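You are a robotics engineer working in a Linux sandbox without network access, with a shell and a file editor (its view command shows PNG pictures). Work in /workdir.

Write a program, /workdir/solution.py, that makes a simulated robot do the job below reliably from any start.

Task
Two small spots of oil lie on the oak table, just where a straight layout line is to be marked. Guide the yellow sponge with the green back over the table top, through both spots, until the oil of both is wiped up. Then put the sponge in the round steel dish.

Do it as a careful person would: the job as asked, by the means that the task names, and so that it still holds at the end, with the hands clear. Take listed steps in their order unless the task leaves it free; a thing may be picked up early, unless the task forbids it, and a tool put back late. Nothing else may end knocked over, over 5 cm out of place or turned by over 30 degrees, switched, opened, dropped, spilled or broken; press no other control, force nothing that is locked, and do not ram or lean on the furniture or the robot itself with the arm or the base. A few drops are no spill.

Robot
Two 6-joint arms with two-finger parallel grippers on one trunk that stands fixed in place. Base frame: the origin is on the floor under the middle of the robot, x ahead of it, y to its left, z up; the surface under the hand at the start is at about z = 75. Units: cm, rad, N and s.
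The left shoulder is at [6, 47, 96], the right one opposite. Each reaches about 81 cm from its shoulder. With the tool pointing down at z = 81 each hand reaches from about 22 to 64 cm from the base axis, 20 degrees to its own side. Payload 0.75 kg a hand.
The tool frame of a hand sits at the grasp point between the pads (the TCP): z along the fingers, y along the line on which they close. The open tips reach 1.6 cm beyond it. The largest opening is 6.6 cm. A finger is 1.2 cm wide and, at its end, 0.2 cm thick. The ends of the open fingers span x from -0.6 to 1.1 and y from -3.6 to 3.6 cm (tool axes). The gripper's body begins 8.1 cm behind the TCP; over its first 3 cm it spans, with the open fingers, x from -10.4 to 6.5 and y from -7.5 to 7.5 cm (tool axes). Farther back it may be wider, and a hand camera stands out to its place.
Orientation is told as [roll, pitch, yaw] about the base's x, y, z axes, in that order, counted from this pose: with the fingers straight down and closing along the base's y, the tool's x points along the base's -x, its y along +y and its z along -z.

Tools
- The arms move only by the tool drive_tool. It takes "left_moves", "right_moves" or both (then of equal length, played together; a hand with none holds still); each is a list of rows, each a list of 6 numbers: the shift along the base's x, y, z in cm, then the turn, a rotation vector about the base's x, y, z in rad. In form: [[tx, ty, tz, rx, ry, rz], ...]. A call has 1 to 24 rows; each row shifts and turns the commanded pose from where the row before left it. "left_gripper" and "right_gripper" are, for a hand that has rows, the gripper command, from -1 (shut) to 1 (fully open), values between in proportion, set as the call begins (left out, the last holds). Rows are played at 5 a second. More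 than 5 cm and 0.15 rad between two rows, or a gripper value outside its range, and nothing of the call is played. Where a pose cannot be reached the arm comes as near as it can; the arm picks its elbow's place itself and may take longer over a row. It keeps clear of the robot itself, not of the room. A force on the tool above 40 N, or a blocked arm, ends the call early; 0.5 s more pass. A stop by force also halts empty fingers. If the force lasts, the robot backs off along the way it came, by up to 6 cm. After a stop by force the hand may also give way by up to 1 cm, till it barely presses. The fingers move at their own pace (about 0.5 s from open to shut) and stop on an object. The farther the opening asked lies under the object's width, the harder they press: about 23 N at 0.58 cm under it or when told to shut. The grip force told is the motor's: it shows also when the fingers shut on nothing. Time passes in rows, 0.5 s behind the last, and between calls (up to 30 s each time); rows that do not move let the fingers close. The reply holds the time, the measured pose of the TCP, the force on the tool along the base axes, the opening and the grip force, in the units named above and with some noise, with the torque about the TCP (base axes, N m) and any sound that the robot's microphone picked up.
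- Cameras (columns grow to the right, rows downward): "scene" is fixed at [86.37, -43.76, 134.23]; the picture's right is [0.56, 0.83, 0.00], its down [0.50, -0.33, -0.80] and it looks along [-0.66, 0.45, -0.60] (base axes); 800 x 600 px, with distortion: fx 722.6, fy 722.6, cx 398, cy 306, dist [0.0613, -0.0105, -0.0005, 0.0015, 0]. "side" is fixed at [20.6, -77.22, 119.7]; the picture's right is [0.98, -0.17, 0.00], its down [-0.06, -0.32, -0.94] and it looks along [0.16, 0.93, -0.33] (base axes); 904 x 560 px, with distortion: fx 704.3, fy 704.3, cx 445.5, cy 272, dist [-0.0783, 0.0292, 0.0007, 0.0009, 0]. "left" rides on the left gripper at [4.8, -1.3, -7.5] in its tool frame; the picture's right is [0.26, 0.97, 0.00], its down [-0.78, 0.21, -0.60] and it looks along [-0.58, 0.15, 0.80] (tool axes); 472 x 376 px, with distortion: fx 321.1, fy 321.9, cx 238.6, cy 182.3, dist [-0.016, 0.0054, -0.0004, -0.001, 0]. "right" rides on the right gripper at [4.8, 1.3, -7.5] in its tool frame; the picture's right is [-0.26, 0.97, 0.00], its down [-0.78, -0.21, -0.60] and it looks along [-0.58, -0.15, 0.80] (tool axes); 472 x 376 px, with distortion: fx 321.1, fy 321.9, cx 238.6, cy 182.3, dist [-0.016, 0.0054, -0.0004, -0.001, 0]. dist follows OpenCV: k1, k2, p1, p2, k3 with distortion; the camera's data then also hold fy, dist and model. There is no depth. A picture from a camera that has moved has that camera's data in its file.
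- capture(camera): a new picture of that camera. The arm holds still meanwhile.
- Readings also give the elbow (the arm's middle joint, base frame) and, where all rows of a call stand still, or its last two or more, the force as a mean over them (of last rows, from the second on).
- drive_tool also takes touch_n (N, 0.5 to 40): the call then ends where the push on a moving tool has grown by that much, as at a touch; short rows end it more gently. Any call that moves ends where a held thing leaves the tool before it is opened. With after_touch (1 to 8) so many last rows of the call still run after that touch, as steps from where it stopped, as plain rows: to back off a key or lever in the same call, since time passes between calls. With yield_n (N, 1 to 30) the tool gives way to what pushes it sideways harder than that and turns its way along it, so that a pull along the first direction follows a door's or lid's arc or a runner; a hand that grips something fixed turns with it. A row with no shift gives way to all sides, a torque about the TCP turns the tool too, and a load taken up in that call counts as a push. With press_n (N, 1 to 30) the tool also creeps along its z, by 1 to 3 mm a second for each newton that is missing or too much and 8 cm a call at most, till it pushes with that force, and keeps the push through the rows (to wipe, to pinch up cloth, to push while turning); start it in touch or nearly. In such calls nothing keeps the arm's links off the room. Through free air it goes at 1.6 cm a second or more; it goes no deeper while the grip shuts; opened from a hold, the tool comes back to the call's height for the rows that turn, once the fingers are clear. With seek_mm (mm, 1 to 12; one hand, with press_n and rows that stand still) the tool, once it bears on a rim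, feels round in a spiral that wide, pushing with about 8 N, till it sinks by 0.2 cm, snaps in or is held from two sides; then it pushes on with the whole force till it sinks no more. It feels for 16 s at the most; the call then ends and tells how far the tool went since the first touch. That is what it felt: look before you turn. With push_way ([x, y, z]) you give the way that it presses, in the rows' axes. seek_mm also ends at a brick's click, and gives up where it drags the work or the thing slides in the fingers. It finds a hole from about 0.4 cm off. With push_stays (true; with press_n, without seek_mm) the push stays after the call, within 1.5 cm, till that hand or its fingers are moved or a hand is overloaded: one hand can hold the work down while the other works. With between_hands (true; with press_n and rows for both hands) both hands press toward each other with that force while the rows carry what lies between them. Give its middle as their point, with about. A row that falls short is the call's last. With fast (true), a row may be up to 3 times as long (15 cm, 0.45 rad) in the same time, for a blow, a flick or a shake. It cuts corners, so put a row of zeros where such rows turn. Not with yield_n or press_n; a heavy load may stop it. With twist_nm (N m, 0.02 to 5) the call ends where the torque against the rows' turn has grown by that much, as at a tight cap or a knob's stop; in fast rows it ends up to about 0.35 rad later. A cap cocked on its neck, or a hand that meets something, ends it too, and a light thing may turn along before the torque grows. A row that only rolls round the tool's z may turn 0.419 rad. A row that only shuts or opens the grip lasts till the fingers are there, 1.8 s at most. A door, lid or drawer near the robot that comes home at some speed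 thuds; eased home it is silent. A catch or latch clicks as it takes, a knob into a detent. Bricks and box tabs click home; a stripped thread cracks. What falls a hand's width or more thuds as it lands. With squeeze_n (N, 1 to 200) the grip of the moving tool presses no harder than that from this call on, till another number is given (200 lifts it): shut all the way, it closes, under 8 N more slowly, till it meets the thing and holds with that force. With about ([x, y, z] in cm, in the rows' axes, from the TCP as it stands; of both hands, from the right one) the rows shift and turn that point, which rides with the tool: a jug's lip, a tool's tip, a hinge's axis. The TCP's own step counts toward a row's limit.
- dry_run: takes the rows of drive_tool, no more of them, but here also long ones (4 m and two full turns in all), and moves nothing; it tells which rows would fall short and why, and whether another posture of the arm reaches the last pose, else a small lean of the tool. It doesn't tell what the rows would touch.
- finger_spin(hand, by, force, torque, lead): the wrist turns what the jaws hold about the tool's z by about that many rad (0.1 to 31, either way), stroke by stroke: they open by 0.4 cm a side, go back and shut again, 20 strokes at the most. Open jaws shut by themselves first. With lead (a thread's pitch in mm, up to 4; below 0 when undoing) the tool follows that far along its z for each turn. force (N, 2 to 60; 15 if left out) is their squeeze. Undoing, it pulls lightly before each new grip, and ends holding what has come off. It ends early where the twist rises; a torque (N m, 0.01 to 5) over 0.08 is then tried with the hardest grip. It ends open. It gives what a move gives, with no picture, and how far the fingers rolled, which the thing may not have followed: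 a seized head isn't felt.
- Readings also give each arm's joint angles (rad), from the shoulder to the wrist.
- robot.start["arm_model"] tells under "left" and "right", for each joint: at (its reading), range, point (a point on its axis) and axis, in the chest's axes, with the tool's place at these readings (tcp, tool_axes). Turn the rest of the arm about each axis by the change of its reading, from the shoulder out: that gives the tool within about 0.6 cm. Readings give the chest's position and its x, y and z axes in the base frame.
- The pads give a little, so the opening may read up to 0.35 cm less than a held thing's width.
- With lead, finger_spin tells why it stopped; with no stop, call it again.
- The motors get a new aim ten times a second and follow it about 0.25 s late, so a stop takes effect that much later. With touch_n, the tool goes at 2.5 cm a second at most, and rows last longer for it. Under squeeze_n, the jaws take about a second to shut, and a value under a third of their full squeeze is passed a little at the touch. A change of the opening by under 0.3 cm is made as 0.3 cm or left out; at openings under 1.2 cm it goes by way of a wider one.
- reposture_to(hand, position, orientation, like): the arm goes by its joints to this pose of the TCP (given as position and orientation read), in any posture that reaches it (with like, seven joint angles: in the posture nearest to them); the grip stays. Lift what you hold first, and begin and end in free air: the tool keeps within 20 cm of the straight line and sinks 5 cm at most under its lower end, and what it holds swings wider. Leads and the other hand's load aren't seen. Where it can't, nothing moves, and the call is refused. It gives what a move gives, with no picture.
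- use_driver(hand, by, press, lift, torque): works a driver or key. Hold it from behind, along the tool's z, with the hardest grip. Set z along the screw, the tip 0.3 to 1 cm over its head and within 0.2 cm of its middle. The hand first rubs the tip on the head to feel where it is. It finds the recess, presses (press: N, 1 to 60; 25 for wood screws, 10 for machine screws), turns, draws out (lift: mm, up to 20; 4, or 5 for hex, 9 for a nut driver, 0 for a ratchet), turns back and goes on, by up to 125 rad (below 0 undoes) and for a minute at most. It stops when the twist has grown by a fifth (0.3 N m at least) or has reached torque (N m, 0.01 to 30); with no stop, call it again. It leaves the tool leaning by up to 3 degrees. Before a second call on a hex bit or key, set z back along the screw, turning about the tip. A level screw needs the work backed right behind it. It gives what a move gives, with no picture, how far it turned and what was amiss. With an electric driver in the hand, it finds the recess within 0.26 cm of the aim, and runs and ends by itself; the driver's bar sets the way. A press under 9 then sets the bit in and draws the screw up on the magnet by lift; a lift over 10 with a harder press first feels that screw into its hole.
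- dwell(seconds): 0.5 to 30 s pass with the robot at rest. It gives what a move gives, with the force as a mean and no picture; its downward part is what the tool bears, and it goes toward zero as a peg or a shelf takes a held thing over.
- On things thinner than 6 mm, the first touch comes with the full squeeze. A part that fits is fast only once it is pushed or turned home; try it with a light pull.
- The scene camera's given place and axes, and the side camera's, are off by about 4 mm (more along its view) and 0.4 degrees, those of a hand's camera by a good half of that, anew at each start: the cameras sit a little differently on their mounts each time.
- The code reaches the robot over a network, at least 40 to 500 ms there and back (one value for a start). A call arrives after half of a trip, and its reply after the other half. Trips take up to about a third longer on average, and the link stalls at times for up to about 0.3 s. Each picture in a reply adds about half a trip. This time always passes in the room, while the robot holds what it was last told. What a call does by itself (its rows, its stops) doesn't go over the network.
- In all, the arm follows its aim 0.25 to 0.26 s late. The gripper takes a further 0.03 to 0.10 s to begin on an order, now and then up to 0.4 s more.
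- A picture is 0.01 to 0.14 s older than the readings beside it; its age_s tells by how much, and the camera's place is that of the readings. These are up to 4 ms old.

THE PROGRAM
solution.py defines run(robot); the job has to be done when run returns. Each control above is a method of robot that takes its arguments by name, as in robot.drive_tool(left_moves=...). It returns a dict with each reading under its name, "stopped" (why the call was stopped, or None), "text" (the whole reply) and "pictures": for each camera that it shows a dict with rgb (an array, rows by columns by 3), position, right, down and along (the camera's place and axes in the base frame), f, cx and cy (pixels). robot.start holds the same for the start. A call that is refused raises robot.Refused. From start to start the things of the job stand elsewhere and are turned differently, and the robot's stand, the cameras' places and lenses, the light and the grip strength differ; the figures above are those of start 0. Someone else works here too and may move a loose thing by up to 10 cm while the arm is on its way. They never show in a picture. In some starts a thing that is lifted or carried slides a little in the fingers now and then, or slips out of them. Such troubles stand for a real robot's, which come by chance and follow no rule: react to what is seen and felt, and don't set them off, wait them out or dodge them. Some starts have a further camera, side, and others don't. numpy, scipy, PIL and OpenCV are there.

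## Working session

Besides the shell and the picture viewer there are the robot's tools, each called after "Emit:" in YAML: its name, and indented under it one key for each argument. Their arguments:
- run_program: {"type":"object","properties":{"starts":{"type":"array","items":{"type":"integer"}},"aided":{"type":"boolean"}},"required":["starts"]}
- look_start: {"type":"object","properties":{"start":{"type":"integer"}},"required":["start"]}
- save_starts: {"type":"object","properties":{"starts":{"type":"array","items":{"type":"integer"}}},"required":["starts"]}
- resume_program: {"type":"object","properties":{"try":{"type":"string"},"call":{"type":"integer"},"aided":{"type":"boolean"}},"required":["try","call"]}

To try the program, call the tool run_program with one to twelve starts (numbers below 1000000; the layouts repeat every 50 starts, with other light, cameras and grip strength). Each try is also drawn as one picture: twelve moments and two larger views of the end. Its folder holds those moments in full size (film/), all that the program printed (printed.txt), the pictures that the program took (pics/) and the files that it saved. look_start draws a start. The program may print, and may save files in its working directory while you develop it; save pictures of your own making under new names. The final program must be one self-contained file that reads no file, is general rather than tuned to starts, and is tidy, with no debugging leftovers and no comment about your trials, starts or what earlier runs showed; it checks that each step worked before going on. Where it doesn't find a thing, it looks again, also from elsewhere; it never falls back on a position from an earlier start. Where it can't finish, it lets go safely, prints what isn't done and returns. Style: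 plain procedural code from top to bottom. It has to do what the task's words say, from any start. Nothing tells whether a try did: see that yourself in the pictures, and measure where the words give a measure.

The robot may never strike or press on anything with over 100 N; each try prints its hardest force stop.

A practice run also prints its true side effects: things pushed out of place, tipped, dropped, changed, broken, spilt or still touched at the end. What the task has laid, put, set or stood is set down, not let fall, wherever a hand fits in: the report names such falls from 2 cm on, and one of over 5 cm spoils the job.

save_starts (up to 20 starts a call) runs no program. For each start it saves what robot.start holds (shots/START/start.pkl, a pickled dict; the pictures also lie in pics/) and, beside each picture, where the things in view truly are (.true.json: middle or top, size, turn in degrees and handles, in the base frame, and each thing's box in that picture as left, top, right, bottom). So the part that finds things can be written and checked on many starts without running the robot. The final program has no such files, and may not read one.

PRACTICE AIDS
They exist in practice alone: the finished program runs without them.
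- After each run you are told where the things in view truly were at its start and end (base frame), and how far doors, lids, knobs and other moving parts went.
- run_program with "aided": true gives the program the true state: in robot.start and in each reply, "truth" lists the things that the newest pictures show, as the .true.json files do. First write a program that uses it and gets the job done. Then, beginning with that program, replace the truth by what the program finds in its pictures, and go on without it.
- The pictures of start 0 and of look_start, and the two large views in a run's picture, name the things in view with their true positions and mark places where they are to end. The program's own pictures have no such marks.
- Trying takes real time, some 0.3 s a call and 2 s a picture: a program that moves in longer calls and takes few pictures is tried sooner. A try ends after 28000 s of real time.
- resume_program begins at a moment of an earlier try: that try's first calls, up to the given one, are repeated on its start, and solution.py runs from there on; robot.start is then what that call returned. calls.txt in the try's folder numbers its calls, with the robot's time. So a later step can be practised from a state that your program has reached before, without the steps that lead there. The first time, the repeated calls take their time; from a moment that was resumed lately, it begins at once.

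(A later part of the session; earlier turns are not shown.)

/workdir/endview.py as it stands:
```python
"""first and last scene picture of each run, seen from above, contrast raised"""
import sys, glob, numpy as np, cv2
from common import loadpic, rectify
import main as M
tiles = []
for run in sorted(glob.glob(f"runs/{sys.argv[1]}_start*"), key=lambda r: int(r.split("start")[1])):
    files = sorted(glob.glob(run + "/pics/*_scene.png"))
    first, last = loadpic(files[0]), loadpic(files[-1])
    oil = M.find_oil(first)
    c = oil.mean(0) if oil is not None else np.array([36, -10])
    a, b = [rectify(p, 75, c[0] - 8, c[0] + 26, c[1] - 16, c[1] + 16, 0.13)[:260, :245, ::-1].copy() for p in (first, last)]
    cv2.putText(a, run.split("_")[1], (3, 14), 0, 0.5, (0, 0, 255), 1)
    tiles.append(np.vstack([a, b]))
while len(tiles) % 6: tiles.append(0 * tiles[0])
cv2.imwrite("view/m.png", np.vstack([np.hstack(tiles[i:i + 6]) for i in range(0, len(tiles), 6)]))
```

Emit:
run_program:
  starts: [14,15,20,8,22,24]

```text
start 14: the program ran to its end; ended at 161 s after 107 calls; force stops 0; side effects: none; picture: runs/027_start14/film.png
truly, at the start (base frame, cm): sponge middle [32.7, 12.4, 76.6]; parts dish top [51.2, -3.1, 76.4], turned 85.0 degrees; steel parts dish middle [51.2, -3.1, 77.1], turned 85.0 degrees; hex key middle [49.5, 29.0, 75.2], turned -86.0 degrees
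truly, at the end (base frame, cm): sponge middle [51.8, -2.9, 78.0]; parts dish top [51.2, -3.2, 76.4], turned 85.0 degrees; turntable power switch middle [30.2, -60.0, 82.3], turned to 0.0 degrees (shut 0.0, open 60.0); blue practice cube middle [49.3, 43.5, 76.8], turned -90.0 degrees; red practice cube middle [49.3, 47.3, 76.8], turned -92.0 degrees; green practice cube middle [49.3, 39.7, 76.8], turned -88.0 degrees; cube tray middle [51.2, 43.5, 75.8], turned -90.0 degrees; black practice cube middle [53.1, 43.5, 76.8], turned -89.0 degrees; yellow practice cube middle [53.1, 47.3, 76.8], turned -91.0 degrees; thumb screw middle [52.5, 54.8, 76.4], turned -90.0 degrees; hex key middle [49.5, 29.0, 75.2], turned -86.0 degrees; thumb screw middle [52.5, 58.4, 76.4], turned -90.0 degrees; turntable disc middle [44.5, -71.0, 82.2], turned to 0.0 degrees (shut 0.0, open 360.0); thumb screw middle [52.5, 62.0, 76.4], turned -90.0 degrees; yellow box stop release knob middle [68.5, 44.7, 87.4], turned to -0.0 degrees (shut 0.0, open 40.0); yellow box stop button middle [68.5, 44.7, 86.2], slid to -0.0 (shut 0.0, open 0.5)
truly, parts that move: yellow box stop release knob turns from 0 (shut) to 40 (open) degrees: -0 at the start, -0 to -0 on the way, -0 at the end; yellow box stop button slides from 0 (shut) to 5 (open) mm: -0 at the start, -0 to -0 on the way, -0 at the end; turntable power switch turns from 0 (shut) to 60 (open) degrees: 0 at the start, 0 to 0 on the way, 0 at the end; turntable disc turns from 0 (shut) to 360 (open) degrees: 0 at the start, 0 to 0 on the way, 0 at the end
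Done.
sponge [32.  12.7 78.2] left y-2.2 t0.00 s43 grasp [0.7 0.5] STOP(29s stopped in row 7 (left hand): the held t w3.8) o0.92 slide6.3 LETGO True | sponge [30.3 10.4 78.2] right y1.7 t0.40 s56 grasp [ 1.  -0.9] STOP(78s stopped in row 6 (right hand): the held  w3.8) o0.88 o0.85 oil0 o0.85 o0.85 oil0 film0.012 o0.86 slide5.4 LETGO True | sponge [51.3 -2.7 79.6]

start 15: the program ran to its end; ended at 190 s after 118 calls; force stops 0; side effects: none; picture: runs/027_start15/film.png
truly, at the start (base frame, cm): sponge middle [44.5, 8.8, 76.6]; parts dish top [52.0, -15.0, 76.4], turned -90.0 degrees; hex key middle [49.5, 19.0, 75.2], turned -86.0 degrees; green practice cube middle [49.3, 29.7, 76.8], turned -88.0 degrees; steel parts dish middle [52.0, -15.0, 77.1], turned -90.0 degrees; blue practice cube middle [49.3, 33.5, 76.8], turned -90.0 degrees; cube tray middle [51.2, 33.5, 75.8], turned -90.0 degrees; black practice cube middle [53.1, 33.5, 76.8], turned -89.0 degrees; red practice cube middle [49.3, 37.3, 76.8], turned -92.0 degrees; yellow practice cube middle [53.1, 37.3, 76.8], turned -91.0 degrees
truly, at the end (base frame, cm): sponge middle [51.8, -14.1, 78.0]; parts dish top [51.7, -14.9, 76.4], turned -86.0 degrees; red practice cube middle [49.3, 37.3, 76.8], turned -92.0 degrees; blue practice cube middle [49.3, 33.5, 76.8], turned -90.0 degrees; thumb screw middle [52.5, 44.8, 76.4], turned -90.0 degrees; green practice cube middle [49.3, 29.7, 76.8], turned -88.0 degrees; yellow practice cube middle [53.1, 37.3, 76.8], turned -91.0 degrees; thumb screw middle [52.5, 48.4, 76.4], turned -90.0 degrees; cube tray middle [51.2, 33.5, 75.8], turned -90.0 degrees; thumb screw middle [52.5, 52.0, 76.4], turned -90.0 degrees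; black practice cube middle [53.1, 33.5, 76.8], turned -89.0 degrees; hex key middle [49.5, 19.0, 75.2], turned -86.0 degrees; yellow box stop release knob middle [68.5, 34.7, 87.4], turned to -0.0 degrees (shut 0.0, open 40.0); yellow box stop button middle [68.5, 34.7, 86.2], slid to -0.0 (shut 0.0, open 0.5); steel parts dish middle [51.7, -14.9, 77.1], turned -86.0 degrees; yellow stop box middle [68.5, 35.4, 82.3], turned -90.0 degrees
truly, parts that move: yellow box stop release knob turns from 0 (shut) to 40 (open) degrees: -0 at the start, -0 to -0 on the way, -0 at the end; yellow box stop button slides from 0 (shut) to 5 (open) mm: -0 at the start, -0 to -0 on the way, -0 at the end
Done.
sponge [44.7  8.7 78.2] left y-0.3 t0.00 s54 STOP(27s stopped in row 2 (left hand): the held t w3.5) grasp [-0.2  0.5] o0.95 slide6.4 LETGO True | sponge [30.8  2.1 78.2] right y2.1 t0.40 s51 STOP(81s stopped in row 2 (right hand): the held  w3.7) grasp [-0.3  0.7] o0.88 o0.88 oil0 o0.88 o0.88 oil0 film0.027 o0.88 o0.88 oil0 film0.012 o0.90 slide5.9 LETGO True | sponge [ 51.9 -14.   79.6]

start 20: the program ran to its end; ended at 154 s after 105 calls; force stops 0; side effects: none; picture: runs/027_start20/film.png
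truly, at the start (base frame, cm): sponge middle [46.4, 16.9, 76.6]; parts dish top [52.0, -5.0, 76.4], turned -90.0 degrees; steel parts dish middle [52.0, -5.0, 77.1], turned -90.0 degrees; hex key middle [49.5, 29.0, 75.2], turned -86.0 degrees; green practice cube middle [49.3, 39.7, 76.8], turned -88.0 degrees; blue practice cube middle [49.3, 43.5, 76.8], turned -90.0 degrees
truly, at the end (base frame, cm): sponge middle [51.9, -5.1, 78.0]; parts dish top [52.0, -5.0, 76.4], turned -90.0 degrees; turntable power switch middle [30.2, -60.0, 82.3], turned to 0.0 degrees (shut 0.0, open 60.0); blue practice cube middle [49.3, 43.5, 76.8], turned -90.0 degrees; red practice cube middle [49.3, 47.3, 76.8], turned -92.0 degrees; green practice cube middle [49.3, 39.7, 76.8], turned -88.0 degrees; cube tray middle [51.2, 43.5, 75.8], turned -90.0 degrees; black practice cube middle [53.1, 43.5, 76.8], turned -89.0 degrees; yellow practice cube middle [53.1, 47.3, 76.8], turned -91.0 degrees; thumb screw middle [52.5, 54.8, 76.4], turned -90.0 degrees; hex key middle [49.5, 29.0, 75.2], turned -86.0 degrees; turntable disc middle [44.5, -71.0, 82.2], turned to 0.0 degrees (shut 0.0, open 360.0); thumb screw middle [52.5, 58.4, 76.4], turned -90.0 degrees; thumb screw middle [52.5, 62.0, 76.4], turned -90.0 degrees; yellow box stop release knob middle [68.5, 44.7, 87.4], turned to -0.0 degrees (shut 0.0, open 40.0); yellow box stop button middle [68.5, 44.7, 86.2], slid to -0.0 (shut 0.0, open 0.5)
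truly, parts that move: yellow box stop release knob turns from 0 (shut) to 40 (open) degrees: -0 at the start, -0 to -0 on the way, -0 at the end; yellow box stop button slides from 0 (shut) to 5 (open) mm: -0 at the start, -0 to -0 on the way, -0 at the end; turntable power switch turns from 0 (shut) to 60 (open) degrees: 0 at the start, 0 to 0 on the way, 0 at the end; turntable disc turns from 0 (shut) to 360 (open) degrees: 0 at the start, 0 to 0 on the way, 0 at the end
Done.
sponge [46.1 17.  78.2] left y-0.8 t0.00 s50 grasp [ 0.4 -0. ] o0.92 slide6.5 LETGO True | sponge [30.5  9.5 78.2] right y1.8 t0.40 s56 grasp [0.1 0.5] o0.90 o0.91 oil0 o0.91 o0.91 oil0 film0.011 o0.92 slide5.5 LETGO True | sponge [51.6 -5.  79.6]

start 8: the program ran to its end; ended at 172 s after 118 calls; force stops 0; side effects: none; picture: runs/027_start8/film.png
truly, at the start (base frame, cm): sponge middle [32.9, 17.3, 76.6]; parts dish top [45.2, -6.2, 76.4], turned -177.0 degrees; steel parts dish middle [45.2, -6.2, 77.1], turned -177.0 degrees; hex key middle [44.5, 29.0, 75.2], turned -86.0 degrees; green practice cube middle [44.3, 39.7, 76.8], turned -88.0 degrees; blue practice cube middle [44.3, 43.5, 76.8], turned -90.0 degrees; black practice cube middle [48.1, 43.5, 76.8], turned -89.0 degrees; cube tray middle [46.2, 43.5, 75.8], turned -90.0 degrees
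truly, at the end (base frame, cm): sponge middle [45.7, -5.7, 78.0]; parts dish top [45.1, -6.3, 76.4], turned -176.0 degrees; blue practice cube middle [44.3, 43.5, 76.8], turned -90.0 degrees; green practice cube middle [44.3, 39.7, 76.8], turned -88.0 degrees; red practice cube middle [44.3, 47.3, 76.8], turned -92.0 degrees; black practice cube middle [48.1, 43.5, 76.8], turned -89.0 degrees; cube tray middle [46.2, 43.5, 75.8], turned -90.0 degrees; yellow practice cube middle [48.1, 47.3, 76.8], turned -91.0 degrees; thumb screw middle [47.5, 54.8, 76.4], turned -90.0 degrees; hex key middle [44.5, 29.0, 75.2], turned -86.0 degrees; thumb screw middle [47.5, 58.4, 76.4], turned -90.0 degrees; turntable disc middle [39.5, -71.0, 82.2], turned to 0.0 degrees (shut 0.0, open 360.0); yellow box stop release knob middle [63.5, 44.7, 87.4], turned to -0.0 degrees (shut 0.0, open 40.0); thumb screw middle [47.5, 62.0, 76.4], turned -90.0 degrees; yellow box stop button middle [63.5, 44.7, 86.2], slid to -0.0 (shut 0.0, open 0.5); yellow stop box middle [63.5, 45.4, 82.3], turned -90.0 degrees
truly, parts that move: yellow box stop release knob turns from 0 (shut) to 40 (open) degrees: -0 at the start, -0 to -0 on the way, -0 at the end; yellow box stop button slides from 0 (shut) to 5 (open) mm: -0 at the start, -0 to -0 on the way, -0 at the end; turntable disc turns from 0 (shut) to 360 (open) degrees: 0 at the start, 0 to 0 on the way, 0 at the end
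Done.
sponge [33.  16.8 78.2] left y-0.9 t0.00 s40 STOP(24s stopped in row 3 (left hand): the held t w3.6) grasp [ 0.1 -0.4] o0.93 slide6.4 LETGO True | sponge [31.   9.1 78.2] right y1.8 t0.40 s55 STOP(70s stopped in row 2 (right hand): the held  w3.5) grasp [-0.1  0.7] o0.92 o0.92 oil0 o0.92 o0.92 oil0 film0.011 o0.93 slide5.1 STOP(148s stopped in row 1 (right hand): the held  w3.6) slide1.7 LETGO True | sponge [45.6 -6.  79.6]

start 22: the program ran to its end; ended at 170 s after 112 calls; force stops 0; side effects: none; picture: runs/027_start22/film.png
truly, at the start (base frame, cm): sponge middle [36.0, 15.8, 76.6]; parts dish top [52.0, -5.0, 76.4], turned -90.0 degrees; hex key middle [49.5, 29.0, 75.2], turned -86.0 degrees; steel parts dish middle [52.0, -5.0, 77.1], turned -90.0 degrees; green practice cube middle [49.3, 39.7, 76.8], turned -88.0 degrees; blue practice cube middle [49.3, 43.5, 76.8], turned -90.0 degrees
truly, at the end (base frame, cm): sponge middle [52.4, -4.4, 78.0]; parts dish top [51.9, -5.0, 76.4], turned -90.0 degrees; turntable power switch middle [30.2, -60.0, 82.3], turned to 0.0 degrees (shut 0.0, open 60.0); turntable mode switch middle [30.2, -65.5, 82.3], turned to 0.0 degrees (shut 0.0, open 60.0); blue practice cube middle [49.3, 43.5, 76.8], turned -90.0 degrees; red practice cube middle [49.3, 47.3, 76.8], turned -92.0 degrees; green practice cube middle [49.3, 39.7, 76.8], turned -88.0 degrees; turntable speed switch middle [30.2, -71.0, 82.3], turned to 0.0 degrees (shut 0.0, open 60.0); cube tray middle [51.2, 43.5, 75.8], turned -90.0 degrees; black practice cube middle [53.1, 43.5, 76.8], turned -89.0 degrees; turntable disc middle [44.5, -71.0, 82.2], turned to 0.0 degrees (shut 0.0, open 360.0); hex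 key middle [49.5, 29.0, 75.2], turned -86.0 degrees; turntable reset button middle [30.2, -76.5, 81.7], slid to -0.0 (shut 0.0, open 0.3); turntable start button middle [30.2, -82.0, 81.7], slid to -0.0 (shut 0.0, open 0.3)
truly, parts that move: turntable power switch turns from 0 (shut) to 60 (open) degrees: 0 at the start, 0 to 0 on the way, 0 at the end; turntable mode switch turns from 0 (shut) to 60 (open) degrees: 0 at the start, 0 to 0 on the way, 0 at the end; turntable speed switch turns from 0 (shut) to 60 (open) degrees: 0 at the start, 0 to 0 on the way, 0 at the end; turntable disc turns from 0 (shut) to 360 (open) degrees: 0 at the start, 0 to 0 on the way, 0 at the end; turntable reset button slides from 0 (shut) to 3 (open) mm: -0 at the start, -0 to -0 on the way, -0 at the end; turntable start button slides from 0 (shut) to 3 (open) mm: -0 at the start, -0 to -0 on the way, -0 at the end
Done.
sponge [36.6 16.1 78.2] left y0.4 t0.00 s43 grasp [-0.6 -0.2] o0.93 slide6.4 slide5.0 LETGO True | sponge [30.2 10.5 78.2] right y1.8 t0.40 s56 grasp [-0.2 -0.7] o0.90 o0.91 oil0 o0.91 o0.91 oil0 film0.011 o0.91 slide5.3 LETGO True | sponge [52.9 -4.1 79.6]

start 24: the program ran to its end; ended at 171 s after 114 calls; force stops 0; side effects: none; picture: runs/027_start24/film.png
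truly, at the start (base frame, cm): sponge middle [40.0, 13.6, 76.6]; parts dish top [51.1, -14.4, 76.4], turned 81.0 degrees; hex key middle [49.5, 24.0, 75.2], turned -86.0 degrees; steel parts dish middle [51.1, -14.4, 77.1], turned 81.0 degrees; green practice cube middle [49.3, 34.7, 76.8], turned -88.0 degrees; blue practice cube middle [49.3, 38.5, 76.8], turned -90.0 degrees; black practice cube middle [53.1, 38.5, 76.8], turned -89.0 degrees; cube tray middle [51.2, 38.5, 75.8], turned -90.0 degrees
truly, at the end (base frame, cm): sponge middle [51.7, -14.1, 78.0]; parts dish top [51.1, -14.5, 76.4], turned 80.0 degrees; turntable power switch middle [30.2, -65.0, 82.3], turned to 0.0 degrees (shut 0.0, open 60.0); red practice cube middle [49.3, 42.3, 76.8], turned -92.0 degrees; blue practice cube middle [49.3, 38.5, 76.8], turned -90.0 degrees; turntable mode switch middle [30.2, -70.5, 82.3], turned to 0.0 degrees (shut 0.0, open 60.0); green practice cube middle [49.3, 34.7, 76.8], turned -88.0 degrees; yellow practice cube middle [53.1, 42.3, 76.8], turned -91.0 degrees; cube tray middle [51.2, 38.5, 75.8], turned -90.0 degrees; black practice cube middle [53.1, 38.5, 76.8], turned -89.0 degrees; thumb screw middle [52.5, 49.8, 76.4], turned -90.0 degrees; thumb screw middle [52.5, 53.4, 76.4], turned -90.0 degrees; turntable speed switch middle [30.2, -76.0, 82.3], turned to 0.0 degrees (shut 0.0, open 60.0); hex key middle [49.5, 24.0, 75.2], turned -86.0 degrees; turntable disc middle [44.5, -76.0, 82.2], turned to 0.0 degrees (shut 0.0, open 360.0); yellow box stop release knob middle [68.5, 39.7, 87.4], turned to -0.0 degrees (shut 0.0, open 40.0)
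truly, parts that move: yellow box stop release knob turns from 0 (shut) to 40 (open) degrees: -0 at the start, -0 to -0 on the way, -0 at the end; turntable power switch turns from 0 (shut) to 60 (open) degrees: 0 at the start, 0 to 0 on the way, 0 at the end; turntable mode switch turns from 0 (shut) to 60 (open) degrees: 0 at the start, 0 to 0 on the way, 0 at the end; turntable speed switch turns from 0 (shut) to 60 (open) degrees: 0 at the start, 0 to 0 on the way, 0 at the end; turntable disc turns from 0 (shut) to 360 (open) degrees: 0 at the start, 0 to 0 on the way, 0 at the end; turntable reset button slides from 0 (shut) to 3 (open) mm: -0 at the start, -0 to -0 on the way, -0 at the end
Done.
sponge [39.  13.3 78.2] left y-1.5 t0.00 s47 grasp [1.1 0.2] o0.90 slide6.7 LETGO True | sponge [30.6  4.2 78.2] right y2.1 t0.40 s53 grasp [0.9 0.8] o0.82 o0.79 oil0 o0.79 o0.79 oil0 film0.027 o0.79 o0.79 oil0 film0.008 o0.79 slide5.5 LETGO True | sponge [ 51.2 -14.4  79.6]
```

```bash
cd /workdir && python3 endview.py 027 && cp main.py main_v3.py
```

```text
(no output)
```

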